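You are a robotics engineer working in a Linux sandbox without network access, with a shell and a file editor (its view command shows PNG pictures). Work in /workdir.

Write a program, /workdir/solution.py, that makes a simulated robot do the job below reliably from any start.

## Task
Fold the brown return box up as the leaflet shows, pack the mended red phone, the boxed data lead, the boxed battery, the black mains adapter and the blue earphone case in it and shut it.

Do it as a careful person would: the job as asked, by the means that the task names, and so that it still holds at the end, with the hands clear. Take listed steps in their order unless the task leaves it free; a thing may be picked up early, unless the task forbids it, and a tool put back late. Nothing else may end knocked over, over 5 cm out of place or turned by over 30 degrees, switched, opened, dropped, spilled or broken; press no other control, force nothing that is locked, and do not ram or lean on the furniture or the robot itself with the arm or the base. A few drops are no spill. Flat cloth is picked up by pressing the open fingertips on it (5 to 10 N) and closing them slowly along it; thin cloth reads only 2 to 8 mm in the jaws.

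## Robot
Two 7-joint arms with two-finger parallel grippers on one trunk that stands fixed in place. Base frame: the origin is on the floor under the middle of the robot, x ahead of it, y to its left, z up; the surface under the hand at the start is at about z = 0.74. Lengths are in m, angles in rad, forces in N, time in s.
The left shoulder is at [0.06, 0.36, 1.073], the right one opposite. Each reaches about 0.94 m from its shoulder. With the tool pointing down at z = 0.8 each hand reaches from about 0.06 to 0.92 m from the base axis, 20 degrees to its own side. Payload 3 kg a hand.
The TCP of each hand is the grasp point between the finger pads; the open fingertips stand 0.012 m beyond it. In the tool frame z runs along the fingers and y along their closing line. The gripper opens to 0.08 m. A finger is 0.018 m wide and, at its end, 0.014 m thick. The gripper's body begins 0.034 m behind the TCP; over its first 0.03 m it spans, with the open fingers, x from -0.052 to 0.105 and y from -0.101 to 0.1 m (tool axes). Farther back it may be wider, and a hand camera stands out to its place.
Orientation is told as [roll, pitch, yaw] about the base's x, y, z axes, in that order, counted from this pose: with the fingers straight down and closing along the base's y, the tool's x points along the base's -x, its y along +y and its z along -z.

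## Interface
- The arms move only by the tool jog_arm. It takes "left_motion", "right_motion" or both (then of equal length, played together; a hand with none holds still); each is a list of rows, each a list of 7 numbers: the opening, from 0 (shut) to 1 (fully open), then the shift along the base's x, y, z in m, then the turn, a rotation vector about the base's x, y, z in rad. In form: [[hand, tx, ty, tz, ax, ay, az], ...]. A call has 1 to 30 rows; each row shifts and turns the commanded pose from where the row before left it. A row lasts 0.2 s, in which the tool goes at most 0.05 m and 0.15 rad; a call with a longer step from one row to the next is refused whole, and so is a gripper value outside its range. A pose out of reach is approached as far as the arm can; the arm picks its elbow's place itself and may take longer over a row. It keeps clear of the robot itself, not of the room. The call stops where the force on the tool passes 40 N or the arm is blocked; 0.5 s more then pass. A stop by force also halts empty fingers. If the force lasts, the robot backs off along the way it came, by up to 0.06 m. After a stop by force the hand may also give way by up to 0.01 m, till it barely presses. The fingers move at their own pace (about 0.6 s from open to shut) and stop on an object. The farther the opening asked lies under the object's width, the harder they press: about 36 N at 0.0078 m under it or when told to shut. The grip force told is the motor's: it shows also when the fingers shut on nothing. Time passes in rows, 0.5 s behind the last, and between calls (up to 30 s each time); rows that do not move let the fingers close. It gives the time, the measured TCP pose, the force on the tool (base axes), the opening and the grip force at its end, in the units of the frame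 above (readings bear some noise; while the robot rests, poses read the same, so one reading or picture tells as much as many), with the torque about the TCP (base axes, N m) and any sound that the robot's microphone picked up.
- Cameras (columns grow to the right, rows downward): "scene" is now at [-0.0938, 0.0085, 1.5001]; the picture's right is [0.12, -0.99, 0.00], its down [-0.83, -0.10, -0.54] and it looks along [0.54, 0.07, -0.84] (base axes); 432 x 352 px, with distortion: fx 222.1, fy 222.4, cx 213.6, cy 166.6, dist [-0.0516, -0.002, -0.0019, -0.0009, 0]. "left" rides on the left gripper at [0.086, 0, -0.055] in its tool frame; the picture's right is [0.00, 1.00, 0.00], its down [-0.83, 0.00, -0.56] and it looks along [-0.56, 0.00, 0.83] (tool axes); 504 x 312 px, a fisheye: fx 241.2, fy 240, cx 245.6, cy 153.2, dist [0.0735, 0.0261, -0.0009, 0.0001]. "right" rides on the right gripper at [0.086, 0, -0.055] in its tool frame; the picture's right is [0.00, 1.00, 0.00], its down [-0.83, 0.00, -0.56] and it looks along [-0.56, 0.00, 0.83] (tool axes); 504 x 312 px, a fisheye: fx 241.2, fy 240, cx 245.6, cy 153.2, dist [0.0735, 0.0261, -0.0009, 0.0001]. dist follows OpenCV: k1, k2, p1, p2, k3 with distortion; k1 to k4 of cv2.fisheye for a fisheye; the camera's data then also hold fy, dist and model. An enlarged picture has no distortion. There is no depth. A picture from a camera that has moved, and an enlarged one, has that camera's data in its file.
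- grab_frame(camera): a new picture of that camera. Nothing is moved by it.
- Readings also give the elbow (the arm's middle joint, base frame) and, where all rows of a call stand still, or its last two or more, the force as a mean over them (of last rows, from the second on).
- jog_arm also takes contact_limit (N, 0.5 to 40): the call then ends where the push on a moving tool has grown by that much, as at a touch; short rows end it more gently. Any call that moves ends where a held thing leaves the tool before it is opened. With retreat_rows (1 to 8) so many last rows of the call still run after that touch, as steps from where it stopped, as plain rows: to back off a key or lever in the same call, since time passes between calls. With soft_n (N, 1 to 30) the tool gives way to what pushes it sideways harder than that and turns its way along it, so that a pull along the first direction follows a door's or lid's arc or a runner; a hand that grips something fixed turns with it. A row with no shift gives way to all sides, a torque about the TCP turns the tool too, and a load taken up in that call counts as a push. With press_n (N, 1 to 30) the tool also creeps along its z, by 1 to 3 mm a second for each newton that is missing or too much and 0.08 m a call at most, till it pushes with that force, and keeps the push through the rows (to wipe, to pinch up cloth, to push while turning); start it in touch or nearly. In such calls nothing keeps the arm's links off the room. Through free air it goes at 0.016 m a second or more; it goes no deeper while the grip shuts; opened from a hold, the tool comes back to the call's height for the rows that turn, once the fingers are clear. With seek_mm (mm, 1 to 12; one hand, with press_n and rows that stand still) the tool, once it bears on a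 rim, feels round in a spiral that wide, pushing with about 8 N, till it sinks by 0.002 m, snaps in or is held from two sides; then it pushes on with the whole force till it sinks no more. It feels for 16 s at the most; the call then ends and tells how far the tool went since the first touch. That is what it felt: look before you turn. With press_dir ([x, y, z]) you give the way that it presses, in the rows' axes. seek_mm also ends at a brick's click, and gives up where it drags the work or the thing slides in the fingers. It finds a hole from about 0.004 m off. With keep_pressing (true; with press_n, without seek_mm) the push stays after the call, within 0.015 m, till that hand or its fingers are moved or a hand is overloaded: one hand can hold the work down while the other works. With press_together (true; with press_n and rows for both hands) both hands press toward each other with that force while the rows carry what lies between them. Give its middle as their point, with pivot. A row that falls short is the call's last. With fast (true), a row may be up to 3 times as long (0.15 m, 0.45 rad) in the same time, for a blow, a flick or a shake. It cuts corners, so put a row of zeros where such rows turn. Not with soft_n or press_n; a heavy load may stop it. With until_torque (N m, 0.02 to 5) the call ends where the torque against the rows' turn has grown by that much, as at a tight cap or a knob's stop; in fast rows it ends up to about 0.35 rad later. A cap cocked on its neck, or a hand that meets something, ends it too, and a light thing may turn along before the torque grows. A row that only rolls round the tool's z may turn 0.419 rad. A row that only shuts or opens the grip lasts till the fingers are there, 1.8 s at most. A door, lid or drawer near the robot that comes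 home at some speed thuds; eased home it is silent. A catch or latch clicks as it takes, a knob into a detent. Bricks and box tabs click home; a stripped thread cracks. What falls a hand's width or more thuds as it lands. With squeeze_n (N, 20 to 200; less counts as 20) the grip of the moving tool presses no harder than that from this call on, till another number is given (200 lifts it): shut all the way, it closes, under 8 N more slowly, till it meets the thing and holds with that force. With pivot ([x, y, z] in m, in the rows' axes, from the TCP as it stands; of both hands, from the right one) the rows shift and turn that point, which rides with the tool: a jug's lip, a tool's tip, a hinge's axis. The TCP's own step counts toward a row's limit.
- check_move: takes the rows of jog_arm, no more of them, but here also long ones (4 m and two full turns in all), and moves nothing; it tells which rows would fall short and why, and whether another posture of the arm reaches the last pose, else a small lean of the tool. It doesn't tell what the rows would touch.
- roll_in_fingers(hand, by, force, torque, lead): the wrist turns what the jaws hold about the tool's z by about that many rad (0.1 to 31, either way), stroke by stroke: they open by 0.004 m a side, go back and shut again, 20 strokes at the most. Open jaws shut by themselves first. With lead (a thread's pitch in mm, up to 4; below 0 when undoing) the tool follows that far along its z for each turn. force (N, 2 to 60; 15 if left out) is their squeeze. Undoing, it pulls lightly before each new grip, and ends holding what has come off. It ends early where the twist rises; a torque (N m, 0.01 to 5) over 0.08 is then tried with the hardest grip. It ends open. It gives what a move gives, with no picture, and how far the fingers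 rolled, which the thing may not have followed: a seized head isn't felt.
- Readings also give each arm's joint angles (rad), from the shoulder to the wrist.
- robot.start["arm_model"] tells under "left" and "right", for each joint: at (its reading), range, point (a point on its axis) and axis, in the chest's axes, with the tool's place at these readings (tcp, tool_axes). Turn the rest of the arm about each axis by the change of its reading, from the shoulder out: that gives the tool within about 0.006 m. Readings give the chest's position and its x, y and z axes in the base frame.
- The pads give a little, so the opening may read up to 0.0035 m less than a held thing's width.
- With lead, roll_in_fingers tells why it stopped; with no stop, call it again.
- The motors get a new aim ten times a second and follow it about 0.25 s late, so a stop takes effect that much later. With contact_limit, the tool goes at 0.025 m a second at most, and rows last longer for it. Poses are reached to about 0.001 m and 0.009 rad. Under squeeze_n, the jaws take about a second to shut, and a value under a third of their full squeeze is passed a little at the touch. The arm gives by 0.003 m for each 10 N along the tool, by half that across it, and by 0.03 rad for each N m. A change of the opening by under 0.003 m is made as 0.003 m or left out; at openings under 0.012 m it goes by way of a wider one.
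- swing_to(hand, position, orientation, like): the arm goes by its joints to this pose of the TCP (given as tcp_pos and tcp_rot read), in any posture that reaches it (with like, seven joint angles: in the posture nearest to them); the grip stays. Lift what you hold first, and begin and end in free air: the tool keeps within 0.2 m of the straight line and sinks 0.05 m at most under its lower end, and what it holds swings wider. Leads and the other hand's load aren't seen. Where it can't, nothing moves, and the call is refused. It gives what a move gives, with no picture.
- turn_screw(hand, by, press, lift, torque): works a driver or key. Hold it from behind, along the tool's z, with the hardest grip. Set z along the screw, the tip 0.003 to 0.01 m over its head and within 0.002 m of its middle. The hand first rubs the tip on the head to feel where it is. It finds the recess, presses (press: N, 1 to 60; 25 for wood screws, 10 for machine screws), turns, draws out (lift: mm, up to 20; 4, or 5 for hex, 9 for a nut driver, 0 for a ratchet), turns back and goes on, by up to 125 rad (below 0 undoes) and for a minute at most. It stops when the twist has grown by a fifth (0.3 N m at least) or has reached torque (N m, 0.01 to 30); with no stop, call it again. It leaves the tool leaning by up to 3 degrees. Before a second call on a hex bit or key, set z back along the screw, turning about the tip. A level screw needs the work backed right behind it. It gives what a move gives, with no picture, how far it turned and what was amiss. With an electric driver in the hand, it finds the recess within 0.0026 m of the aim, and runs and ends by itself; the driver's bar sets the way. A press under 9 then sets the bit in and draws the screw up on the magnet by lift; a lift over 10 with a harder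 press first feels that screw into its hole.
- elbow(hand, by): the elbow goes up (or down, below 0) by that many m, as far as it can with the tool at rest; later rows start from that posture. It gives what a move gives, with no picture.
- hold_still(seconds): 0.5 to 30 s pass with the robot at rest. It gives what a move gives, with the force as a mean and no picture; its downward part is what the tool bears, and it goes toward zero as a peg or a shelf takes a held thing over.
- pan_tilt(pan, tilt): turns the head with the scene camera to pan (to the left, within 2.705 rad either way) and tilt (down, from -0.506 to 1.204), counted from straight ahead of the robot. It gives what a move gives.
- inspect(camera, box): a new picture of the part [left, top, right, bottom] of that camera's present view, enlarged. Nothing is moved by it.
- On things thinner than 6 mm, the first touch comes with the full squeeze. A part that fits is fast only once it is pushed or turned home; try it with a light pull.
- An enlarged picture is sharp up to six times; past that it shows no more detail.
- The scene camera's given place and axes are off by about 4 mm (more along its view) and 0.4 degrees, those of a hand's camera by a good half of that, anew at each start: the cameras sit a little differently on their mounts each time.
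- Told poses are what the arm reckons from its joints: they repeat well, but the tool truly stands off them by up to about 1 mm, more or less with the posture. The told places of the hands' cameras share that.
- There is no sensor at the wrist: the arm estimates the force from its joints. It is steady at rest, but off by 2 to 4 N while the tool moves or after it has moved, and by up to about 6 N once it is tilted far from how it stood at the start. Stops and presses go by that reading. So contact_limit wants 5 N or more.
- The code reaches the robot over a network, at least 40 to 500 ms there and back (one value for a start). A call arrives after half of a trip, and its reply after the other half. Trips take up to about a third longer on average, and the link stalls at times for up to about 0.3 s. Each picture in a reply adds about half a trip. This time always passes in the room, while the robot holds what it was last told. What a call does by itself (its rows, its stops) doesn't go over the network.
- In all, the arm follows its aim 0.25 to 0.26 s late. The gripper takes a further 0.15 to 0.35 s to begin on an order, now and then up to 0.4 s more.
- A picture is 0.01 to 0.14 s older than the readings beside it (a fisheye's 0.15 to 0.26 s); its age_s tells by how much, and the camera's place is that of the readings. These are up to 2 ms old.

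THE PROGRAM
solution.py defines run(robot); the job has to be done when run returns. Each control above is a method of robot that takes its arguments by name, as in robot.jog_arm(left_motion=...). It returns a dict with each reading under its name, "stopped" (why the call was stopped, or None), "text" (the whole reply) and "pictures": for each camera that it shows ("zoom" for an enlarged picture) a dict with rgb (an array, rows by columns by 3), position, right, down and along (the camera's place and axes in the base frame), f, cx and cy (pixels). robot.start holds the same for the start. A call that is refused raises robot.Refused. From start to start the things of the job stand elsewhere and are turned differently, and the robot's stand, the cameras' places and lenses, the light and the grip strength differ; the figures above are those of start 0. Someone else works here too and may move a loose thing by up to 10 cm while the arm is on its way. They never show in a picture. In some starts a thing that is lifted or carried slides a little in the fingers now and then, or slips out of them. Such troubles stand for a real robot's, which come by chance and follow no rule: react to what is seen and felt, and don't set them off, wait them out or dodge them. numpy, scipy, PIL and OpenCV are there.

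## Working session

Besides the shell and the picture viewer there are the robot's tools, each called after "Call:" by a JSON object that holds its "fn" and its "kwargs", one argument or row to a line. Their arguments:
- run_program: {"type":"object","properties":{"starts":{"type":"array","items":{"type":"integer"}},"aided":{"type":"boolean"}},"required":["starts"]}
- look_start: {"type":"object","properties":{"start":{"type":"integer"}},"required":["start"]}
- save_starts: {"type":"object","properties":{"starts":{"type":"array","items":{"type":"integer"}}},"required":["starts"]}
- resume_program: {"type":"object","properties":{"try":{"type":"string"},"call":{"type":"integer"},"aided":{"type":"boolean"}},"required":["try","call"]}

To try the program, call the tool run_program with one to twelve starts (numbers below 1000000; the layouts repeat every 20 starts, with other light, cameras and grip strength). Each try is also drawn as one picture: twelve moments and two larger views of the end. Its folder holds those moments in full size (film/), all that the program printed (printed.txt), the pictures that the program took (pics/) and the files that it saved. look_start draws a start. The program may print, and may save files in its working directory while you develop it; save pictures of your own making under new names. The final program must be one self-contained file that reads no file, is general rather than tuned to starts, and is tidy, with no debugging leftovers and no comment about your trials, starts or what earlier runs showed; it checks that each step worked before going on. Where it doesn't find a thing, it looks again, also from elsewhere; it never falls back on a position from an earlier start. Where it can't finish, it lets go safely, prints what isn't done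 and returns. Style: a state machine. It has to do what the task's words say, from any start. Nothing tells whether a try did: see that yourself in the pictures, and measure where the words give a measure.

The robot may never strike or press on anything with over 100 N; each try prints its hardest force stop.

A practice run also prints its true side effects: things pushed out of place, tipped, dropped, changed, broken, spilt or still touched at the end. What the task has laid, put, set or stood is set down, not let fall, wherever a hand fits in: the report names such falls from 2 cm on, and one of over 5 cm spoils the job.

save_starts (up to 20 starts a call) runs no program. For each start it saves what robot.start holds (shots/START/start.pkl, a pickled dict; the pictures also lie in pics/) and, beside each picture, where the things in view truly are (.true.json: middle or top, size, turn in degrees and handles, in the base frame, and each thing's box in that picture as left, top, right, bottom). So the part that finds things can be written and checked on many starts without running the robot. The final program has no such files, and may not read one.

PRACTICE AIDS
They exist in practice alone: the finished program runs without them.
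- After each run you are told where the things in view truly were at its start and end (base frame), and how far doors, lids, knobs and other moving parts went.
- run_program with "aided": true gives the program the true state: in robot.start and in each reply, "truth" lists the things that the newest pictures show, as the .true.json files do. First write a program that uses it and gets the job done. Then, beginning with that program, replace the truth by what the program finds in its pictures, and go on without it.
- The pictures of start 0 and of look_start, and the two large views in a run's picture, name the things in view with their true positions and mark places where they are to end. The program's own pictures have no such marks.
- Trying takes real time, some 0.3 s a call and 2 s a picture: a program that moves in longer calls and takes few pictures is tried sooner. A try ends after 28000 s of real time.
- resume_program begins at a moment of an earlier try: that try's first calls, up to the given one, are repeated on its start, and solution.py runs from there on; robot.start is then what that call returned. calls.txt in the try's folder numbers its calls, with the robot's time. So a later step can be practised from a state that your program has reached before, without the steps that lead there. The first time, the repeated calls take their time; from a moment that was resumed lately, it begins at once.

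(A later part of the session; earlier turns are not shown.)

```bash
cd /workdir && ls && wc -l src/* && cat build.py
```

```text
_t.py
build.py
dev_hook.py
dv.py
kin.py
last.sh
lib.py
mk.sh
mont.py
pics
py
runs
shots
sm.py
solution.py
src
src_082
src_089
src_092
start0
t_bench.py
t_cal.py
t_crease.py
t_crease2.py
t_g2.py
t_goods.py
t_moved.py
t_out.py
t_set.py
tr.sh
v
vis.py
w.sh
x1.py
  229 src/a_motion.py
  120 src/b_box.py
  255 src/c_vision.py
  160 src/d_bench.py
   44 src/e_eyes.py
  192 src/f_folds.py
  417 src/g_job.py
   19 src/h_run.py
 1436 total
#!/usr/bin/env python3
"""build.py final | dev [stop=N] [tries=N] [quiet] [resume=RUN:STATE] [extra=file]"""
import sys,glob,pickle
src=''.join(open(f).read() for f in sorted(glob.glob('/workdir/src/[a-z]_*.py')))
o=dict((a.split('=')+[1])[:2] for a in sys.argv[1:])
if 'dev' in o:
    res=None
    if 'resume' in o:
        r,k=o['resume'].split(':'); d=sorted(glob.glob(f'/workdir/runs/{r}*'))[0]; res=pickle.load(open(d+'/states.pkl','rb'))[int(k)]; print('try',d.split('/')[-1],'call',res['call'])
    src+=open('/workdir/dev_hook.py').read()+f"STOP={o.get('stop',99)}; TRIES={o.get('tries',1)}; VERBOSE={'quiet' not in o}; PEEK={'peek' in o}; WATCH={o.get('watch',None)!r}; RESUME={res!r}; CALL0={res['call'] if res else 0}\n"
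    if 'extra' in o: src+=open(o['extra']).read()
compile(src,'solution.py','exec'); open('/workdir/solution.py','w').write(src)
```

```bash
cd /workdir && cat src/a_motion* src/b_box*
```

```text
"""Fold the return box, pack the five goods in it and shut it.

Lengths are in mm, angles in degrees, and heights count from the table top.
The box frame has its origin in the middle of the box's base: v runs towards
the lid, u across it and away from the robot.
"""
from contextlib import suppress
from itertools import cycle

import cv2
import numpy as np
from scipy.optimize import least_squares
from scipy.spatial.transform import Rotation

HANDS = ("left", "right")
TABLE_Z = 740.0
FINGERS_DOWN = np.diag([-1.0, 1.0, -1.0])
UP = np.array([0.0, 0.0, 1.0])
TIP = 12.2            # from the TCP to the fingertips
FINGER = 12.5         # thickness of a fingertip
BODY_END = 101.0      # half length of the gripper's body
BODY_FOOT = 35.3      # from the TCP up to the gripper's body
PARK = {"left": ((420, 560, 270), 135), "right": ((450, -440, 270), 225)}
PARK_POSTURE = {"left": [-0.5, -0.35, 0.0, 2.6, 0.0, 0.9, -1.3],
                "right": [-0.2, -0.35, 0.0, 2.6, 0.0, 0.9, -1.0]}
MID_AZIMUTH = {"left": 115, "right": 245}


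class Setback(Exception):
    """A step did not go as planned."""


class Slip(Setback):
    """What the jaws held has left them."""


def require(condition, complaint):
    if not condition:
        raise Setback(complaint)


def vec(*values):
    return np.array(values, float)


def sin(angle):
    return np.sin(np.radians(angle))


def cos(angle):
    return np.cos(np.radians(angle))


def spin(axis, angle):
    return Rotation.from_euler(axis, angle, degrees=True).as_matrix()


def wrap(angle, middle=0.0):
    return (angle - middle + 180) % 360 - 180 + middle


class Frame:
    """A place and a heading on the table."""

    def __init__(self, x=0.0, y=0.0, yaw=0.0):
        self.x, self.y, self.yaw = x, y, yaw
        self.origin = vec(x, y, 0)
        self.axes = spin("z", yaw)

    def point(self, local):
        return self.origin + np.asarray(local, float) @ self.axes.T

    def local(self, point):
        return (point - self.origin) @ self.axes

    def tool(self, azimuth, lean=0, roll=0):
        """Fingers down, with the camera's side towards `azimuth`.

        `lean` tips the wrist away from that side, `roll` tips it along the closing line.
        """
        return self.axes @ spin("z", azimuth - 180) @ spin("x", -roll) @ spin("y", lean) @ FINGERS_DOWN

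    def at(self, local, rot=None, gap=None):
        """A waypoint; the tool's orientation and the jaws' gap stay as they are unless given."""
        return self.point(local), rot, gap


BASE = Frame()


class Arms:
    """Both arms, moved through waypoints."""

    def __init__(self, robot):
        self.robot = robot
        self.reading = robot.start
        self.clicks = 0
        self.aim = {}
        self.gap = {hand: self.width(hand) for hand in HANDS}
        self.resync(*HANDS)

    def pos(self, hand):
        return np.array(self.reading[hand + "_tcp_pos"]) * 1000 - UP * TABLE_Z

    def rot(self, hand):
        return Rotation.from_euler("xyz", self.reading[hand + "_tcp_rot"]).as_matrix() @ FINGERS_DOWN

    def force(self, hand):
        return np.array(self.reading[hand + "_force"])

    def width(self, hand):
        return self.reading[hand + "_width"] * 1000

    def clearance(self, hand):
        """The TCP's height when the shut fingertips, as they are tilted, touch the table."""
        return np.abs(self.aim[hand][1][2]) @ (8, 12, TIP)

    def resync(self, *hands):
        for hand in hands:
            self.aim[hand] = self.pos(hand), self.rot(hand)

    def _note(self, reading):
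        self.reading = reading
        self.clicks += reading["text"].count("click")

    def wait(self, seconds=0.5):
        parts = int(np.ceil(seconds / 30))
        for _ in range(parts):
            self._note(self.robot.hold_still(seconds=seconds / parts))

    def _rows(self, paths, step, turn):
        """Cut the paths into rows of jog_arm, with both hands in step."""
        aim = {hand: self.aim[hand] for hand in paths}
        rows = {hand: [] for hand in paths}
        for k in range(max(map(len, paths.values()))):
            legs, count = {}, 1
            for hand, path in paths.items():
                pos, rot, gap = path[min(k, len(path) - 1)]
                pos = aim[hand][0] if pos is None else pos
                rot = aim[hand][1] if rot is None else rot
                self.gap[hand] = self.gap[hand] if gap is None else gap
                shift = pos - aim[hand][0]
                twist = Rotation.from_matrix(rot @ aim[hand][1].T).as_rotvec()
                count = max(count, np.linalg.norm(shift) / step, np.degrees(np.linalg.norm(twist)) / turn)
                legs[hand] = np.r_[shift / 1000, twist]
                aim[hand] = pos, rot
            count = int(np.ceil(count))
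            for hand in paths:
                opening = float(np.clip(self.gap[hand] / 80, 0, 1))
                rows[hand] += [[opening, *(legs[hand] / count).tolist()]] * count
        return rows

    def move(self, step=40, turn=7.5, squeeze=None, **paths):
        """Play the paths given as left= and right=; raises Setback if a hand doesn't get through."""
        rows = self._rows(paths, step, turn)
        options = {} if squeeze is None else {"squeeze_n": squeeze}
        for first in range(0, len(next(iter(rows.values()))), 30):
            part = {hand: rows[hand][first:first + 30] for hand in rows}
            self._note(self.robot.jog_arm(**{hand + "_motion": part[hand] for hand in part}, **options))
            for hand in part:
                pos, rot = self.aim[hand]
                for row in np.array(part[hand]):
                    pos, rot = pos + row[1:4] * 1000, Rotation.from_rotvec(row[4:]).as_matrix() @ rot
                self.aim[hand] = pos, rot
            why = self.reading["stopped"]
            if not why and any(np.linalg.norm(self.pos(hand) - self.aim[hand][0]) > 16 for hand in part):
                why = "a hand fell short of its aim"
            if why:
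                self.resync(*HANDS)
                raise Slip(why) if "held thing" in why else Setback(why)

    def go(self, hand, *path, **options):
        self.move(**{hand: path}, **options)

    def jaws(self, hand, gap, squeeze=None, pos=None):
        """Set the jaws' gap, wait till the fingers are at rest and tell the width that they reached."""
        with suppress(Slip):
            self.go(hand, (pos, None, gap), squeeze=squeeze)
        for _ in range(6):
            before = self.width(hand)
            if abs(before - gap) < 1:
                break
            self.wait()
            if abs(self.width(hand) - before) < 0.3:
                break
        return self.width(hand)

    def lower(self, hand, height, force=6):
        """Go down to that height in short steps, or till something bears the hand; tells whether it did."""
        rest = self.force(hand)
        x, y, top = self.aim[hand][0]
        for z in np.linspace(top, height, int(np.ceil((top - height) / 2.5)) + 1)[1:]:
            self.go(hand, BASE.at((x, y, z)))
            if (self.force(hand) - rest)[2] > force:
                return True
        return False

    def _route(self, hand, goal, height):
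        """Up and across to above the goal, turning the wrist the way that its joint allows."""
        pos, rot = self.aim[hand]
        azimuths = [wrap(np.degrees(np.arctan2(r[1, 0], r[0, 0])), MID_AZIMUTH[hand]) for r in (rot, goal[1])]
        start, end = vec(*pos[:2], max(pos[2], height)), vec(*goal[0][:2], max(goal[0][2], height))
        return [(start, None, None), ((start + end) / 2, BASE.tool(np.mean(azimuths)), None), (end, goal[1], goal[2])]

    def travel(self, height=150, **goals):
        self.move(step=45, **{hand: self._route(hand, goal, height) for hand, goal in goals.items()})
        self.resync(*goals)      # the robot shifts its own aim whenever it lets go of something
        if any(np.linalg.norm(self.pos(hand) - goal[0]) > 2 for hand, goal in goals.items()):
            self.move(step=20, **{hand: [goal] for hand, goal in goals.items()})

    def swing(self, hand, goal, posture):
        """Go to the goal by the joints, into the posture nearest to the given one."""
        pos, rot, _ = goal
        for _ in range(3):
            with suppress(self.robot.Refused):
                self._note(self.robot.swing_to(
                    hand=hand, position=((pos + UP * TABLE_Z) / 1000).tolist(), like=list(posture),
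                    orientation=Rotation.from_matrix(rot @ FINGERS_DOWN).as_euler("xyz").tolist()))
                self.resync(hand)
                return self.go(hand, goal)
        raise Setback(f"the {hand} arm finds no way into its posture")

    def park(self, *hands, height=150):
        """Take the hands out of the scene camera's view, with the elbows up."""
        goals = {hand: BASE.at(PARK[hand][0], BASE.tool(PARK[hand][1])) for hand in hands or HANDS}
        self.travel(height, **goals)
        for hand, goal in goals.items():
            if abs(self.reading[hand + "_joint angles"][2]) > 0.5:
                self.swing(hand, goal, PARK_POSTURE[hand])


# ---------------------------------------------------------------- the box

CARD = 3.0
SIDE_U, WALL_V, EAR_V, WING_U = 111.5, 91.5, 88.5, 105.5
LID_V, FLAP_V = 153.0, 325.0
WALL, WING, FLAP = 61.5, 55.7, 56.0      # from a panel's crease to its free edge
RIM = 64.0                               # height of the folded walls
SIGN = {"near": -1, "far": 1, "front": -1, "back": 1}
LATCHED = {"front wall": 89.6, "wall top": 79.5, "inner wall": 100, "near side": 88.7, "far side": 88.7,
           "near front ear": 89.6, "far front ear": 89.6}
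UNLATCHED = [{"front wall": wall, "wall top": top, "inner wall": inner}
             for wall, top, inner in ((0, 0, 0), (5, 0, 0), (15, 20, 3), (40, 35, 5), (58, 52, 42), (58, 42, 68))]
OPEN = {"back wall": 23, "lid": 8, "flap": 25}
SHUT = {"back wall": 88, "lid": 92, "flap": 87, "near wing": 88, "far wing": 88}
AJAR = {"back wall": 44, "lid": 42, "flap": 60}


class Panel:
    """One panel of the flat blank, hinged on its parent."""

    def __init__(self, parent, hinge, outward, outline):
        self.parent = parent
        self.hinge = vec(*hinge, CARD / 2)
        self.axis = np.cross(vec(*outward, 0), UP)
        corners = np.array([(u, v, CARD / 2) for u, v in outline])
        if np.cross(corners, np.roll(corners, -1, 0))[:, 2].sum() < 0:
            corners = corners[::-1]
        self.corners = corners
        edges = np.roll(corners, -1, 0) - corners
        lengths = np.linalg.norm(edges, axis=1)
        self.edge_normals = np.cross(edges / lengths[:, None], UP)
        counts = np.round(lengths / 6).astype(int)
        self.points = np.concatenate([corner + np.outer((np.arange(n) + 0.5) / n, edge)
                                      for corner, edge, n in zip(corners, edges, counts)])
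        self.normals = np.repeat(self.edge_normals, counts, 0)

    def covers(self, points):
        return (points @ self.edge_normals.T < (self.corners * self.edge_normals).sum(1)).all(1)


def blank_panels():
    def strip(half, v0, v1):
        return [(-half, v0), (half, v0), (half, v1), (-half, v1)]

    panels = {
        "base": Panel(None, (0, 0), (1, 0), strip(SIDE_U, -WALL_V, WALL_V)),
        "front wall": Panel("base", (0, -WALL_V), (0, -1), strip(113, -WALL_V, -152.7)),
        "wall top": Panel("front wall", (0, -152.7), (0, -1), strip(109, -151.2, -161)),
        "inner wall": Panel("wall top", (0, -159.5), (0, -1), [(-109, -159.5), (109, -159.5), (106.5, -219.7), (-106.5, -219.7)]),
        "back wall": Panel("base", (0, WALL_V), (0, 1), strip(111, WALL_V, LID_V)),
        "lid": Panel("back wall", (0, LID_V), (0, 1), strip(WING_U, LID_V, FLAP_V)),
        "flap": Panel("lid", (0, FLAP_V), (0, 1), [(-103.5, FLAP_V), (103.5, FLAP_V), (91, 381), (-91, 381)]),
    }
    wing = [(0, 160), (11.5, 162.5), (23.5, 170.5), (35.5, 183), (46, 200.5), (WING, 220), (WING, 301.5), (0, 322.3)]
    for side in ("near", "far"):
        s = SIGN[side]
        panels[f"{side} side"] = Panel("base", (s * SIDE_U, 0), (s, 0), [
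            (s * u, v) for u, v in [(SIDE_U, -EAR_V), (173, -EAR_V), (173, EAR_V), (SIDE_U, EAR_V)]])
        panels[f"{side} wing"] = Panel("lid", (s * WING_U, 0), (s, 0), [(s * (WING_U + d), v) for d, v in wing])
        for end in ("front", "back"):
            e = SIGN[end]
            panels[f"{side} {end} ear"] = Panel(f"{side} side", (0, e * EAR_V), (0, e), [
                (s * u, e * v) for u, v in [(115, EAR_V), (171, EAR_V), (171, 129), (161, 149), (115, 149)]])
    for name, panel in panels.items():
        joined = [other for key, other in panels.items() if key == panel.parent or other.parent == name]
        panel.cut = ~np.any([other.covers(panel.points + 2 * panel.normals) for other in joined], 0)
    return panels


PANELS = blank_panels()


class Box(Frame):
    """The box's place on the table and the angles of its creases."""

    def __init__(self, x, y, yaw, angles=None):
        super().__init__(x, y, yaw)
        self.angles = dict(angles or dict.fromkeys(PANELS, 0.0))

    def moved(self, x, y, yaw):
        return Box(x, y, yaw, self.angles)

    def folded(self, angles):
        return Box(self.x, self.y, self.yaw, {**self.angles, **angles})

    def is_latched(self):
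        return LATCHED.items() <= self.angles.items()

    def loose_creases(self):
        return [name for name, angle in self.angles.items() if abs(angle) > 2 and not (self.is_latched() and name in LATCHED)]

    def placements(self):
        """For each panel, the rotation and shift that take it from the flat blank to its place."""
        placed = {None: (self.axes, self.origin)}
        for name, panel in PANELS.items():
            rot, shift = placed[panel.parent]
            fold = cv2.Rodrigues(panel.axis * np.radians(self.angles[name]))[0]
            placed[name] = rot @ fold, shift + rot @ (panel.hinge - fold @ panel.hinge)
        del placed[None]
        return placed

    def faces(self, eye):
        """As placements, for that face of each panel which is turned to the eye."""
        return {name: (rot, shift + rot[:, 2] * np.sign((eye - shift - rot @ PANELS[name].hinge) @ rot[:, 2]) * CARD / 2)
                for name, (rot, shift) in self.placements().items()}

    def corners(self):
        return np.concatenate([PANELS[name].corners @ rot.T + shift
                               for name, (rot, shift) in self.placements().items()])

    def place_of(self, name, point):
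        """Where a point of a panel of the flat blank has gone, in the box's frame."""
        rot, shift = self.placements()[name]
        return self.local(rot @ point + shift)

    def spot(self, u, v):
        """As place_of, for a point on the upper face of the base or the lid."""
        return self.place_of("lid" if v > LID_V else "base", (u, v, CARD))
```

```bash
cd /workdir && cat src/e_eyes* src/f_folds*
```

```text
class Eyes:
    """Takes the pictures and keeps the cameras' calibration."""

    def __init__(self, robot, arms):
        self.robot, self.arms = robot, arms
        self.mounts = {camera: np.zeros(6) for camera in MOUNT_SPREAD}
        self.balances = dict.fromkeys(MOUNT_SPREAD, 1)
        self.pans = cycle((0.15, 0.45, -0.15))
        self.overview = None

    def view(self, camera, picture):
        return View(camera, picture, self.mounts[camera], self.balances[camera])

    def grab(self, camera):
        self.arms.wait()
        return self.view(camera, self.robot.grab_frame(camera=camera)["pictures"][camera])

    def turn_head(self):
        self.robot.pan_tilt(pan=next(self.pans), tilt=1.0)
        self.overview = None

    def window(self, points, margin=12):
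        """The part of the scene picture that holds the points."""
        self.overview = self.overview or self.grab("scene")
        size = np.array(self.overview.light.shape[::-1])
        pixels = self.overview.project(points)
        low, high = pixels.min(0) - margin, pixels.max(0) + margin
        span = size * min(1, ((high - low) / size).max())
        corner = np.clip((low + high - span) / 2, 0, size - span)
        return [int(value) for value in (*corner, *(corner + span))]

    def zoom(self, window):
        return self.view("scene", self.robot.inspect(camera="scene", box=window)["pictures"]["zoom"])

    def zoom_round(self, place, half):
        return self.zoom(self.window(place.point([(u, v, 0) for u in (-half, half) for v in (-half, half)]), 0))

    def from_above(self, hand, point, azimuth, height=260):
        """A picture from a hand that hovers over the point."""
        hover = vec(*point[:2], height) + 20 * vec(cos(azimuth), sin(azimuth), 0)
        self.arms.travel(height, **{hand: BASE.at(hover, BASE.tool(azimuth, 14), 80)})
        return self.grab(hand)


# ---------------------------------------------------------------- folding

class Crease:
    """A level crease of the box, as met by the shut fingers that bend its panel."""

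    def __init__(self, name, along):
        panel = PANELS[name]
        self.outward = np.cross(UP, panel.axis)
        self.hinge = panel.hinge + np.abs(panel.axis) * along

    def way(self, angle):
        return cos(angle) * self.outward + sin(angle) * UP

    def behind(self, angle, radius):
        """The TCP's place when the fingertip touches the panel's outer face."""
        return self.hinge + radius * self.way(angle) + CARD / 2 * self.way(angle - 90) + FINGER * self.outward + TIP * UP


class Folder:
    """The strokes that fold the box, each made with the box at its present place."""

    def __init__(self, arms, box):
        self.arms, self.box = arms, box

    def trace(self, hand, points, step):
        self.arms.go(hand, *map(self.box.at, points), step=step)

    def here(self, hand):
        return self.box.local(self.arms.aim[hand][0])

    def hold_down(self, hand, u, v, force=25):
        """Press a spot of the base or the lid onto the table."""
        arms = self.arms
        touch = CARD + arms.clearance(hand)
        self.trace(hand, [self.box.spot(u, v) + (touch + 2) * UP, (u, v, touch + 5)], 15)
        rest = arms.force(hand)
        self.trace(hand, [(u, v, touch - 4)], 1.3)
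        for _ in range(2):
            excess = arms.force(hand) - rest - force * UP
            arms.go(hand, BASE.at(arms.aim[hand][0] + excess / (5, 5, 3.6)), step=3)
        require((arms.force(hand) - rest)[2] > force / 2, "the card isn't held down")

    def pry(self, hand, crease, length, top, push=7, start=0):
        """Skim the table up to a panel's cut edge, press on it and carry it up to the angle `top`."""
        arms, outward = self.arms, crease.outward
        table = arms.clearance(hand)
        edge = vec(*crease.behind(start, length)[:2], table)
        self.trace(hand, [edge + 7 * outward + 4 * UP], 15)
        self.trace(hand, [edge + 7 * outward - 4 * UP], 1.2)
        overhangs = arms.pos(hand)[2] < table - 1.5
        skim = table + 1.2 if overhangs else min(arms.pos(hand)[2] + 0.7, table + 1.8)
        for skim in skim + vec(0, 0.4, 0.8):
            edge[2] = skim
            self.trace(hand, [edge + 7 * outward + 0.5 * UP], 4)
            for distance in (5, 3):
                edge[2] -= 0.8 * (arms.pos(hand)[2] - skim)
                self.trace(hand, [edge + distance * outward], 2)
            caught_on_table = overhangs and (self.box.local(arms.pos(hand)) - edge) @ outward > 5
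            if not caught_on_table:
                break
        rest = arms.force(hand)

        def pushing():
            return (arms.force(hand) - rest) @ self.box.axes @ outward

        for depth in np.arange(0, 13, 1.5):
            edge[2] -= 0.6 * (arms.pos(hand)[2] - skim)
            self.trace(hand, [edge - depth * outward], 2)
            if pushing() > push - 1:
                break
        else:
            raise Setback("the card's edge wasn't felt")
        centre = self.here(hand) - length * crease.way(start)
        for shares in ((0.04, 0.09), (0.16, 0.22), (0.31, 0.4), (0.51, 0.62), (0.76, 0.89, 1)):
            length -= np.clip((push + 1 - pushing()) / 5, -0.5, 1.5)
            self.trace(hand, [centre + length * crease.way(start + share * (top - start)) for share in shares], 8)

    def drop_edge(self, hand, crease, length, angle):
        """Let go of a pried edge, clear of the arc on which it springs back."""
        here = self.here(hand)
        self.trace(hand, [here + 7 * crease.way(angle), here + (8 + length * (1 - cos(angle))) * crease.outward], 40)

    def overbend(self, hand, crease, length, radius, top, stands, seconds):
        """Sweep in behind a raised panel and hold it at the angle `top`; the longer, the less it springs back."""
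        entry = crease.behind(0, length) + 4 * crease.outward + (26 if stands else 6) * UP
        path = [entry + 2 * crease.outward + 24 * UP, entry]
        path += [crease.behind(angle, length) - (length - radius + 6 * cos(angle)) * UP
                 for angle in range(50 if stands else 25, 91, 8)]
        path += [crease.behind(angle, radius) for angle in np.arange(100, top - 4, 10)]
        self.trace(hand, path, 15)
        self.trace(hand, [crease.behind(top, radius)], 5)
        self.arms.wait(seconds)
        clear = crease.behind(min(75, top - 45), length)
        self.trace(hand, [crease.behind(angle, radius) for angle in np.arange(top - 10, 89, -15)] + [clear, clear + 40 * UP], 15)

    def ear_point(self, side, end, inward, outward, z):
        """A point told from the foot of an ear's crease."""
        return SIGN[side] * (SIDE_U - inward), SIGN[end] * (EAR_V + outward), z

    def turn_ear(self, hand, side, end, pinch):
        """Push an ear round with one finger, then with the other, and pinch it against its side wall."""
        arms, box = self.arms, self.box

        def points(*places):
            return [self.ear_point(side, end, *place) for place in places]

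        finger = 38
        self.trace(hand, points((-42 + finger, 50, 38)), 20)
        self.trace(hand, points((-22 + finger, 51, 37), (-5 + finger, 51, 37)), 8)
        rest = arms.force(hand)
        for angles in ((5, 12), (20, 30), (40, 50, 60, 75, 90, 105)):
            self.trace(hand, points(*((51 * sin(a) + finger, 51 * cos(a), min(47, 37 + a / 5)) for a in angles)), 8)
            require(np.linalg.norm(arms.force(hand) - rest) < 12, "the ear is caught")
        self.trace(hand, points((49 + finger, 20, 48), (42 + finger, 55, 48)), 20)
        arms.go(hand, box.at(*points((34 - finger, 55, 46)), box.tool(90 * SIGN[end])), step=20)
        self.trace(hand, points(*((49 * sin(a) - finger, 49 * cos(a), 45) for a in (55, 75, 90, 105, 122))), 10)
        arms.jaws(hand, pinch, squeeze=20, pos=box.point(*points((2, -25, 44))))
        arms.jaws(hand, 76)
        self.trace(hand, points((28, -25, 44)), 15)
        self.trace(hand, points((38.5, -25, 44)), 3)      # the outer finger sets the side wall upright again
        self.trace(hand, points((33, -25, 46), (33, -25, 110)), 15)

    def roll_over(self, hand, u):
        """Carry the inner wall's edge up and over, till the front wall stands and the finger lies on the inner wall."""
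        def waypoint(wall, bend, gap):
            def way(angle):
                return vec(-cos(angle), sin(angle))
            slope = wall + bend
            edge = 61.2 * way(wall) + 6.8 * way(wall + max(bend / 2, bend - 14)) + 63.5 * way(slope) + CARD / 2 * way(slope - 90)
            v, z = edge - 13 * way(max(90, slope))
            return self.box.at((u, v - WALL_V - FINGER - gap / 2, max(z + CARD / 2, 2) + TIP), gap=gap)

        for stage in (((14, 20, 0), (16, 32, 0), (17, 45, 0), (19, 60, 0), (22, 70, 0), (28, 74, 0)),
                      ((32, 74, 14), (36, 74, 18), (41, 74, 22), (46, 74, 26), (52, 72, 30), (58, 70, 34), (64, 68, 38), (70, 66, 42)),
                      ((75, 64, 46), (80, 62, 50), (88, 62, 53)), ((88, 72, 53), (88, 81, 53))):
            self.arms.go(hand, *(waypoint(*pose) for pose in stage), step=8)

    def straddle(self, hand, z, gap, slack=0, roll=0):
        """Set the jaws astride the front wall, the outer fingertip `slack` away from it at the height z."""
        arms = self.arms
        place = vec(self.here(hand)[0], -93.5 - slack, z) + spin("x", roll) @ (0, (gap or arms.width(hand)) / 2, TIP)
        for _ in range(4):
            with suppress(Slip):      # card that gives way in the jaws reads as a slip
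                return arms.go(hand, self.box.at(place, self.box.tool(180, 10, -roll), gap), step=4, turn=1.7, squeeze=200)

    def come_astride(self, hand):
        for z, gap, slack in ((58, 53, 9), (47, 47, 5)):
            self.straddle(hand, z, gap, slack)

    def catch_wall(self, hand):
        """Come astride a rolled front wall that has sprung back: the outer finger goes low and sets it upright."""
        for z, gap, slack, roll in ((36, 80, 50, 25), (40, 80, 2, 25), (46, 60, 2, 25), (46, 50, 3, 0)):
            self.straddle(hand, z, gap, slack, roll)

    def fold_inner_wall(self, hand):
        """Slide the jaws down over the front wall and shut them, which folds the inner wall down."""
        for z, gap, slack in ((38, 38, 1.5), (30, 30, 0), (22, 36, 0), (22, 26, 0), (22, 0, 3)):
            self.straddle(hand, z, gap, slack)
        self.arms.wait()
        self.straddle(hand, 22, 0)

    def rock_tabs_home(self, hand):
        """Rock the shut jaws: one way they work the inner wall upright, the other way they draw its tabs down."""
        for roll in (3, 6, 9, 12, 15, 0, -4, -7.5):
            if roll <= 9 or self.arms.width(hand) > 13:
                self.straddle(hand, 22, 0, roll=roll)

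    def on_flap(self, back, lid, flap, out=40, gap=None):
        """The waypoint at which the jaws lie along the flap, `out` from its crease, with the creases at these angles."""
        place = vec(20, WALL_V, CARD / 2)
        for length, slope in zip((WALL, FLAP_V - LID_V, out), np.cumsum([back, lid, flap])):
            place += length * vec(0, cos(slope), sin(slope))
        return self.box.at(place, self.box.tool(180, 0, 90 - back - lid - flap), gap)

    def take_flap(self, hand):
        """Scoop the flap's raised edge up with the outer finger, and shut the jaws on the flap."""
        grip, rot, gap = self.on_flap(0, 0, 70, gap=64)
        scoop = [(grip + self.box.axes @ (0, v, z), rot, gap)
                 for v, z in ((28, 50), (28, 10), (24, -10), (14, -10), (11, -2), (5, 7), (-2, 8), (0, 0))]
        self.arms.go(hand, *scoop[:2], step=20)
        self.arms.go(hand, *scoop[2:], step=5)
        require(1.5 < self.arms.jaws(hand, 0, squeeze=40) < 6, "the flap isn't in the jaws")

    def swing_lid(self, hand):
        """Swing the lid up by its flap till the back wall stands, ease it back and let go."""
        swing = ((4, 4, 69), (10, 9, 66), (22, 16, 58), (35, 21, 48), (50, 25, 36), (65, 26, 25), (78, 25, 16),
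                 (88, 23, 10), (78, 23, 16), (65, 20, 25), (55, 16, 33), (45, 12, 40))
        self.arms.go(hand, *(self.on_flap(*angles) for angles in swing), step=12)
        self.arms.jaws(hand, 80)
        self.arms.go(hand, self.on_flap(*swing[-1], 120))
```

```bash
cd /workdir && cat src/g_job* src/h_run*
```

```text
# ---------------------------------------------------------------- the job

SPRING_BACK = 0.553     # a crease rests further in by this share of any further bending
ATTEMPTS = 4


class Job:
    """What is known of the bench, and the states of the job."""

    def __init__(self, robot):
        self.arms = Arms(robot)
        self.eyes = Eyes(robot, self.arms)
        self.box = self.tray = self.leaflet = self.table_edge = self.last_look = self.load = None
        self.bends = {}
        self.expect()

    # ---- looking

    def headroom(self):
        return 290 if self.box is None else max(140, self.box.corners()[:, 2].max() + 60)

    def survey(self):
        """Find the blank, the tray, the leaflet and the table's edge, and calibrate the cameras on the blank."""
        arms, eyes = self.arms, self.eyes
        arms.park(height=290)
        box = search_box(eyes.zoom_round(Frame(560, 100), 380), Box(520, 180, 0), 250, range(-60, 61, 3))
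        views = [eyes.zoom(eyes.window(box.corners()))]
        box, share = fit_box(views, box)
        require(share > 0.5, "the blank isn't in sight")
        for hand, v in (("left", 100), ("right", -100)):
            views += [eyes.from_above(hand, box.point((0, v, 0)), azimuth) for azimuth in (180, 0)]
            arms.park(hand, height=260)
        box, share = fit_box(views, box, mounts=eyes.mounts, reaches=(10, 5, 3, 3))
        require(share > 0.8, "the pictures of the blank disagree")
        eyes.balances.update({view.camera: view.white_balance(box) for view in views})
        bench = eyes.zoom_round(Frame(560, 100), 380)
        goods = [find_good(bench, good, Frame(box.x, box.y - 330), 280) for good in GOODS.values()]
        goods = [good.origin for good in goods if good]
        require(goods, "the goods aren't in sight")
        self.tray = find_tray(bench, Frame(*np.mean(goods, 0)[:2]))
        self.leaflet = find_leaflet(bench, Frame(box.x + 200, box.y))
        self.table_edge = find_table_edge(bench, Frame(box.x, 0))
        require(self.tray and self.leaflet, "the tray or the leaflet isn't in sight")
        self.box = box
        self.look()

    def rough_places(self, box):
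        """Where to look for the box: at its last place, then where wider pictures or a hand's camera show it."""
        yield box
        yaws = box.yaw + np.arange(-45, 46, 3)
        for reach in (150, 300):
            yield search_box(self.eyes.zoom_round(box, reach + 250), box, reach, yaws)
        view = self.eyes.from_above("left", box.origin, 180, 320)
        self.arms.park("left", height=320)
        yield search_box(view, box, 200, yaws)

    def expect(self, *creases, shapes=({},)):
        """Note which creases are about to move, and which shapes the box may have at the next look."""
        self.creases, self.shapes = creases, shapes

    def look(self):
        """Take the hands away, find the box anew and measure the creases that have moved."""
        self.arms.park(height=self.headroom())
        for place in self.rough_places(self.box.folded(self.shapes[0])):
            shapes = [self.box.folded(angles).moved(place.x, place.y, place.yaw) for angles in self.shapes]
            window = self.eyes.window(np.concatenate([shape.corners() for shape in shapes]))
            view = self.eyes.zoom(window)
            box, share = max((measure_box(view, shape, self.creases, self.table_edge) for shape in shapes), key=lambda fit: fit[1])
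            if share > 0.65:
                self.box, self.last_look = box, (window, view)
                return self.expect()
        raise Setback("the box isn't to be found")

    def reach(self, **goals):
        """Bring the hands over their places of work, and make sure that the box hasn't moved meanwhile."""
        self.arms.travel(self.headroom(), **goals)
        window, before = self.last_look
        require(not has_moved(self.box, before, self.eyes.zoom(window)), "the box has been moved")
        return Folder(self.arms, self.box)

    # ---- sliding the box

    def station(self, back_from_leaflet, from_tray):
        """A place for the box with room for the hands between it and the leaflet."""
        x = min(max(515, self.table_edge + 120), self.leaflet - back_from_leaflet)
        return Frame(x, tray_rim(self.tray)[:, 1].max() + from_tray)

    def slide_to(self, goal):
        """Take the box by a wall that stands and slide it to the goal."""
        arms, box = self.arms, self.box
        if np.linalg.norm(goal.origin - box.origin) < 8 and abs(box.yaw) < 3:
            return
        grip, azimuth, gap = ((0, -88, 50), 180, 40) if box.is_latched() else ((-112, 0, 50), -90, 64)
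        self.reach(right=box.at(grip + 70 * UP, box.tool(azimuth), gap))
        arms.go("right", box.at(grip), step=25)
        require(1.5 < arms.jaws("right", 0, squeeze=20) < 13, "the wall isn't in the jaws")
        path = []
        for share in (0.25, 0.5, 0.75, 1):
            x, y, _ = box.origin + share * (goal.origin - box.origin)
            self.box = box.moved(x, y + 0.4 * abs(box.yaw) * sin(180 * share), box.yaw * (1 - share))
            path.append(self.box.at(grip, self.box.tool(azimuth)))
        arms.go("right", *path, step=12, turn=1.7)
        arms.jaws("right", gap)
        self.look()
        require(np.linalg.norm(goal.origin - self.box.origin) < 12 and abs(self.box.yaw) < 4, "the box didn't slide along")

    # ---- folding

    def next_bend(self, name, usual, rest):
        """How far to bend a crease so that it comes to rest as wanted, judged by the last bend."""
        if name in self.bends and self.box.angles[name] > rest - 25:
            usual = self.bends[name] + (rest - self.box.angles[name]) / SPRING_BACK
        self.bends[name] = min(usual, 176)
        return self.bends[name]

    def set_to_work(self, hand, start, spot, rot, gap=0, force=25):
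        """Bring a hand to the start of its stroke, and hold the card down at a spot with the other."""
        other, = set(HANDS) - {hand}
        folder = self.reach(**{hand: start, other: self.box.at(self.box.spot(*spot) + 105 * UP, rot, gap)})
        folder.hold_down(other, *spot, force)
        return folder

    def over_edge(self, crease, length, rot):
        """A waypoint well above the place of a flat panel's edge."""
        return self.box.at((*crease.behind(0, length + 7)[:2], 100 + self.box.spot(0, FLAP_V)[2]), rot, 0)

    def raise_panel(self, name, hand, rot, hold, alongs, length, radius, bend, rest, seconds=0.5):
        """Pry a panel off the table and bend it past its place, while the other hand holds the card down."""
        angle = self.box.angles[name]
        if angle > rest - 8:
            return
        pry_at, bend_at = (Crease(name, along) for along in alongs)
        folder = self.set_to_work(hand, self.over_edge(bend_at if angle > 10 else pry_at, length, rot), *hold)
        if PANELS[name].parent == "lid":
            self.expect("back wall", name, shapes=[{name: rest}])
        else:
            self.expect(name, shapes=[{name: rest, **{ear: -15 for ear in PANELS if PANELS[ear].parent == name}}])
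        if angle <= 10:
            folder.pry(hand, pry_at, length, 45)
            folder.drop_edge(hand, pry_at, length, 45)
        folder.overbend(hand, bend_at, length, radius, self.next_bend(name, bend, rest), angle > 45, seconds)
        self.look()
        require(self.box.angles[name] > rest - 8, f"the {name} doesn't stand")

    def raise_side(self, side):
        if side == "near":
            hold = (40, 75), self.box.tool(180, 20, 8)
            self.raise_panel("near side", "right", self.box.tool(-90, -10), hold, (-20, -70), WALL, 48, 155, 87, 60)
        else:
            self.slide_to(self.station(285, 240))
            hold = (-50, -75), self.box.tool(0)
            self.raise_panel("far side", "left", self.box.tool(90), hold, (20, 75), WALL, 48, 156, 87, 60)

    def fold_ear(self, side, end):
        name = f"{side} {end} ear"
        if self.box.angles[name] > 78:
            return
        self.slide_to(self.station(285, 240) if side == "far" else self.station(160, 275))
        box, s, e = self.box, SIGN[side], SIGN[end]
        hand = "left" if end == "back" else "right"
        start = box.at((s * (SIDE_U + 4), e * (EAR_V + 50), 110), box.tool(90 * e, 0, 4 * s * e), 64)
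        folder = self.set_to_work(hand, start, (10, -120 * e), box.tool(90 - 90 * e, 15, 5 - 5 * e))
        self.expect(name, shapes=[{name: 87}])
        folder.turn_ear(hand, side, end, 7 if name in self.bends else 8.8)
        self.bends[name] = 170
        self.look()
        require(self.box.angles[name] > 78, f"the {name} isn't turned in")

    def latch_front(self):
        """Raise the front wall, roll it over the ears and press its tabs into the base."""
        if self.box.is_latched() and self.arms.clicks >= 2:
            return
        self.slide_to(self.station(160, 275))
        arms, box, u, length = self.arms, self.box, 62, 131.5
        rolled = sum(box.angles[name] for name in UNLATCHED[0]) > 130
        edge_height = box.place_of("inner wall", (0, -WALL_V - length, 0))[2]
        start = box.at((u, -110, 150), box.tool(180, 10, -25), 80) if rolled else box.at((u, -243, 100), box.tool(180, 10), 0)
        folder = self.set_to_work("right", start, (-20, 78), box.tool(180, 0, 12), force=20)
        self.expect(shapes=[LATCHED] + UNLATCHED)
        if not box.is_latched():
            arms.clicks = 0
        if rolled:
            folder.catch_wall("right")
        else:
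            crease = Crease("front wall", u)
            folder.trace("right", [(u, -243, 30)], 20)
            if edge_height < 8:
                folder.pry("right", crease, length, 41, push=6)
                folder.drop_edge("right", crease, length, 41)
            if edge_height < 25:
                folder.pry("right", crease, length, 18, push=5, start=6)
            folder.roll_over("right", u)
            folder.come_astride("right")
        folder.fold_inner_wall("right")
        for _ in range(3):
            if arms.clicks < 2:
                folder.rock_tabs_home("right")
        arms.jaws("right", 40)
        require(arms.clicks >= 2, "the tabs didn't click home")
        self.expect(shapes=[LATCHED])
        self.look()

    def raise_back(self):
        """Take the lid by its flap and swing it up till the back wall stands, while the right hand holds the box."""
        self.slide_to(self.station(270, 115))
        arms, box, crease = self.arms, self.box, Crease("flap", 20)
        folder = self.set_to_work("left", self.over_edge(crease, FLAP, box.tool(180)), (0, 176), box.tool(-90, -12), 40)
        self.expect("back wall", "flap", shapes=[OPEN, {"flap": 15}])
        if box.angles["flap"] <= 10:
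            folder.pry("left", crease, FLAP + 1, 50)
            folder.drop_edge("left", crease, FLAP + 1, 50)
        folder.take_flap("left")
        arms.travel(right=box.at((-40, -88, 130), box.tool(180, -25), 40))
        arms.go("right", box.at((-50, -88, 80)), box.at((-40, -88, 54)), step=25)
        require(7 < arms.jaws("right", 0, squeeze=40) < 14, "the front wall isn't in the jaws")
        folder.swing_lid("left")
        arms.jaws("right", 40)
        self.box = box.folded(OPEN)
        self.look()
        require(self.box.angles["back wall"] > 12, "the back wall hasn't come up")

    def fold_wing(self, side):
        self.slide_to(self.station(270 if side == "far" else 175, 115))
        box = self.box
        if side == "near":
            hold = (28, 312), box.tool(180, 20, 8)
            self.raise_panel("near wing", "right", box.tool(-90, -10), hold, (235, 218), WING, 43, 168, 87)
        else:
            hold = (-70, 200), box.tool(0, 20)
            self.raise_panel("far wing", "left", box.tool(90), hold, (275, 285), WING, 43, 168, 87)

    def fold_flap(self):
        self.slide_to(self.station(175, 115))
        hold = (0, 176), self.box.tool(-90, -12), 40
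        self.raise_panel("flap", "left", self.box.tool(180), hold, (35, 35), FLAP + 1, 43, 124, 58)

    # ---- packing

    def locate(self, name):
        """Find a good on the tray, else in the box or round about; tells its frame."""
        eyes, good, box, tray = self.eyes, GOODS[name], self.box, self.tray
        self.arms.park("right", height=self.headroom())
        searches = [(False, tray, 170), (True, box, 120), (False, tray, 270), (True, tray, 200), (False, box, 250)]
        for from_above, around, reach in searches:
            view = eyes.from_above("right", around.origin, 270) if from_above else eyes.zoom_round(around, reach + 40)
            place = find_good(view, good, around, reach)
            if place:
                return place
            self.arms.park("right", height=self.headroom())
        raise Setback(f"the {name} isn't to be found")

    def is_packed(self, good, place):
        """Whether the good lies in the box and leaves room for the wings and the flap."""
        u, v, _ = self.box.local(place.point(good.footprint())).T
        return np.abs(u).max() < 106 and -79 < v.min() and v.max() < 90

    def grip_on(self, good, place):
        """The frame in which the jaws take a good across its width."""
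        return Frame(place.x, place.y, self.tray.yaw - 90 if good.is_round else 270 + wrap(2 * (place.yaw - 270)) / 2)

    def hover_over(self, name, place):
        """Bring the open right hand over a good; tells its frame, and points that the goods around it cover."""
        good = GOODS[name]
        for _ in range(3):
            grip = self.grip_on(good, place)
            self.arms.travel(130, right=grip.at((0, 0, 110), grip.tool(0), good.width + 16))
            view = self.eyes.grab("right")
            place = find_good(view, good, grip, 110)
            require(place, f"the {name} isn't under the hand")
            if np.linalg.norm(place.origin - grip.origin) < 15:
                break
        others = [(other, find_good(view, other, place, 130)) for other in GOODS.values() if other is not good]
        return place, np.array([point for other, at in others if at for point in at.point(other.footprint())]).reshape(-1, 3)

    def draw_clear(self, good, grip, neighbours):
        """Slide a hemmed-in good, with the fingertips on its top, to the nearest spot where the jaws have room."""
        arms = self.arms
        bounds = np.r_[neighbours, tray_rim(self.tray)]

        def margin(shift):
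            return room(grip, good.length, good.width, bounds - shift)

        shifts = [distance * vec(cos(a), sin(a), 0) for distance in range(8, 81, 4) for a in range(0, 360, 15)]
        shift = next((shift for shift in shifts if jaw_room(good, grip, neighbours - shift) > 8
                      and all(margin(shift * k / 5) >= min(6, margin(0)) for k in range(1, 6))), None)
        require(shift is not None, "there is no room for the jaws")
        arms.go("right", grip.at((0, 0, TRAY_FLOOR + good.height + TIP + 4), grip.tool(0), 8), step=25)
        require(arms.lower("right", good.height + TIP - 4, force=4), "the fingers have met nothing")
        arms.go("right", BASE.at(arms.aim["right"][0] + shift), step=4)
        arms.go("right", BASE.at(arms.aim["right"][0] + 20 * UP), step=10)
        return Frame(*(grip.origin + shift)[:2], grip.yaw)

    def pick(self, name, place):
        """Take a good as deep as the tray allows; where a finger lands on the rim, the good is first drawn inwards."""
        arms, good = self.arms, GOODS[name]
        place, neighbours = self.hover_over(name, place)
        if jaw_room(good, self.grip_on(good, place), neighbours) < 3:
            place, _ = self.hover_over(name, self.draw_clear(good, self.grip_on(good, place), neighbours))
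        grip, top = self.grip_on(good, place), TRAY_FLOOR + good.height
        arms.go("right", grip.at((0, 0, top + TIP + 4), grip.tool(0)), step=25)
        for _ in range(4):
            blocked = arms.lower("right", TRAY_FLOOR + TIP + 1)
            height = arms.pos("right")[2]
            require(top + TIP - height > 7, f"a finger has landed beside the {name}")
            arms.go("right", grip.at((0, 0, height + blocked)))
            require(abs(arms.jaws("right", 0, squeeze=20) - good.width) < 5, f"the {name} isn't in the jaws")
            self.load = good
            if height < TRAY_RIM + TIP - 2.5:
                break
            grip = Frame(*grip.point((0, 12 * np.sign(grip.local(self.tray.origin)[1]), 0))[:2], grip.yaw)
            arms.go("right", grip.at((0, 0, height + 1)), step=4)
            arms.jaws("right", good.width + 9)
        require(arms.width("right") < good.width + 5, f"the {name} can't be taken deep enough")
        arms.go("right", grip.at((0, 0, height + 10)), step=5)

    def put_down(self, height):
        """Lower what the right hand holds to that height, or till it rests on something, and let go of it."""
        self.arms.lower("right", height)
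        self.arms.jaws("right", self.load.width + 8)
        self.load = None

    def pack(self, name):
        arms, box, good = self.arms, self.box, GOODS[name]
        place = self.locate(name)
        if self.is_packed(good, place):
            return
        self.pick(name, place)
        u, v = good.berth
        azimuth = 0 if u < 0 else 180
        arms.go("right", BASE.at((*arms.aim["right"][0][:2], 95)),
                box.at((u, v, 95), box.tool(azimuth, 0, 9 * np.sign(u * -v))), box.at((u, v, 38)), step=30)
        self.put_down(22)
        arms.go("right", box.at((u, v, 120), box.tool(azimuth)), step=20)
        place = find_good(self.eyes.grab("right"), good, Frame(*box.point((u, v, 0))[:2]), 40)
        require(place and self.is_packed(good, place), f"the {name} isn't in its place in the box")

    def check_contents(self):
        """Look into the box and pack whatever isn't lying there."""
        view = self.eyes.from_above("right", self.box.origin, 270)
        for name, good in GOODS.items():
            place = find_good(view, good, self.box, 110)
            if not (place and self.is_packed(good, place)):
                self.pack(name)

    # ---- shutting

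    def shut_lid(self):
        """Bring the lid over with the left gripper's body, tuck the flap in with the right fingers and press the lid home."""
        self.look()
        arms, box = self.arms, self.box

        def finger(v, z, u=0, gap=None):
            return box.at((u, v - 13.4, z + 7.3), box.tool(-90, -25), gap)

        def body(v, z):
            flare = 14 + 12.4 * min(1, (111.5 - z) / 40)
            return box.at((-35, v + BODY_END, z - BODY_FOOT), box.tool(180), 80 if v > 52 else min(80, 2 * (v + 5 - flare)))

        _, v, z = box.place_of("flap", PANELS["flap"].hinge) - PANELS["back wall"].hinge
        radius, drop = np.hypot(v, z), np.clip(z - 49, 5, 69)
        arc = [(WALL_V + radius * cos(a), max(51, radius * sin(a) - drop)) for a in np.linspace(np.degrees(np.arctan2(z, v)), 60, 5)]
        self.reach(left=body(arc[0][0] + 45, 290), right=finger(-112, 123, -35, 80))
        arms.go("right", finger(-102, 42, -35))
        arms.go("right", finger(-94.5, 42, -35), step=4)
        arms.swing("left", body(arc[0][0] + 45, 150), [-1.0, 0.5, 0.7, 2.55, -1.0, 0.4, 0.6])
        arms.go("left", body(arc[0][0] + 25, 51))
        self.expect("lid", "back wall", shapes=[SHUT, AJAR])
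        over = arc + [(150, 118), (120, 108), (108, 106), (93, 106), (80, 104), (70, 101), (61, 94)]
        arms.go("left", *(body(*place) for place in over), step=12)
        arms.go("right", finger(-130, 50, -35), finger(-165, 120, gap=0), finger(-135, 165))
        arms.go("left", body(55, 89), body(50, 83), body(50, 80), step=3)
        arms.go("right", finger(-125, 175), finger(-92, 170))
        tuck = ((-92, 150), (-92, 135), (-90, 122), (-85, 112), (-78, 104), (-72, 98))
        arms.go("right", *(finger(*place) for place in tuck), step=6)
        arms.move(left=[body(49, 76), body(48, 73), body(48, 70)],
                  right=[finger(-72, 89), finger(-74, 82), finger(-77, 76)], step=2)
        arms.go("right", finger(-92, 78), finger(-95, 112), finger(-52, 112), step=10)
        arms.go("right", finger(-52, 72), step=4)
        arms.go("left", box.at((-35, 175, 45)), box.at((-35, 190, 140)), step=10)
        arms.go("right", finger(-52, 100), step=10)
        self.look()
        require(self.box.angles["back wall"] + self.box.angles["lid"] > 174, "the lid isn't down")

    # ---- after a setback

    def let_go(self):
        """Free both hands and lift them off the work."""
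        arms = self.arms
        if self.load and abs(arms.width("right") - self.load.width) < 5:
            self.put_down(TIP + 2)
        self.load = None
        for hand in HANDS:
            if arms.pos(hand)[2] < 200:
                if arms.width(hand) > 1:
                    arms.jaws(hand, min(80, arms.width(hand) + 20))
                arms.go(hand, BASE.at(arms.aim[hand][0] + 70 * UP), step=15)

    def recover(self):
        self.let_go()
        if self.box:
            self.look()
        else:
            self.eyes.turn_head()


STATES = [("find the things", Job.survey),
          *((f"raise the {side} side", Job.raise_side, side) for side in ("near", "far")),
          *((f"turn in the {side} {end} ear", Job.fold_ear, side, end) for side in ("far", "near") for end in ("back", "front")),
          ("roll the front wall over", Job.latch_front),
          ("raise the back wall", Job.raise_back),
          *((f"fold the {side} wing", Job.fold_wing, side) for side in ("far", "near")),
          ("fold the flap", Job.fold_flap),
          *((f"pack the {name}", Job.pack, name) for name in GOODS),
          ("check the contents", Job.check_contents),
          ("shut the lid", Job.shut_lid)]


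def run(robot):
    job = Job(robot)
    state, setbacks = 0, 0
    while state < len(STATES) and setbacks < ATTEMPTS:
        name, action, *arguments = STATES[state]
        try:
            if setbacks:
                job.recover()
            action(job, *arguments)
            state, setbacks = state + 1, 0
        except (Setback, robot.Refused) as setback:
            print(f"{name}: {setback}")
            setbacks += 1
    if state < len(STATES):
        with suppress(Setback, robot.Refused):
            job.let_go()
        print("Not done:", ", ".join(name for name, *_ in STATES[state:]))
```

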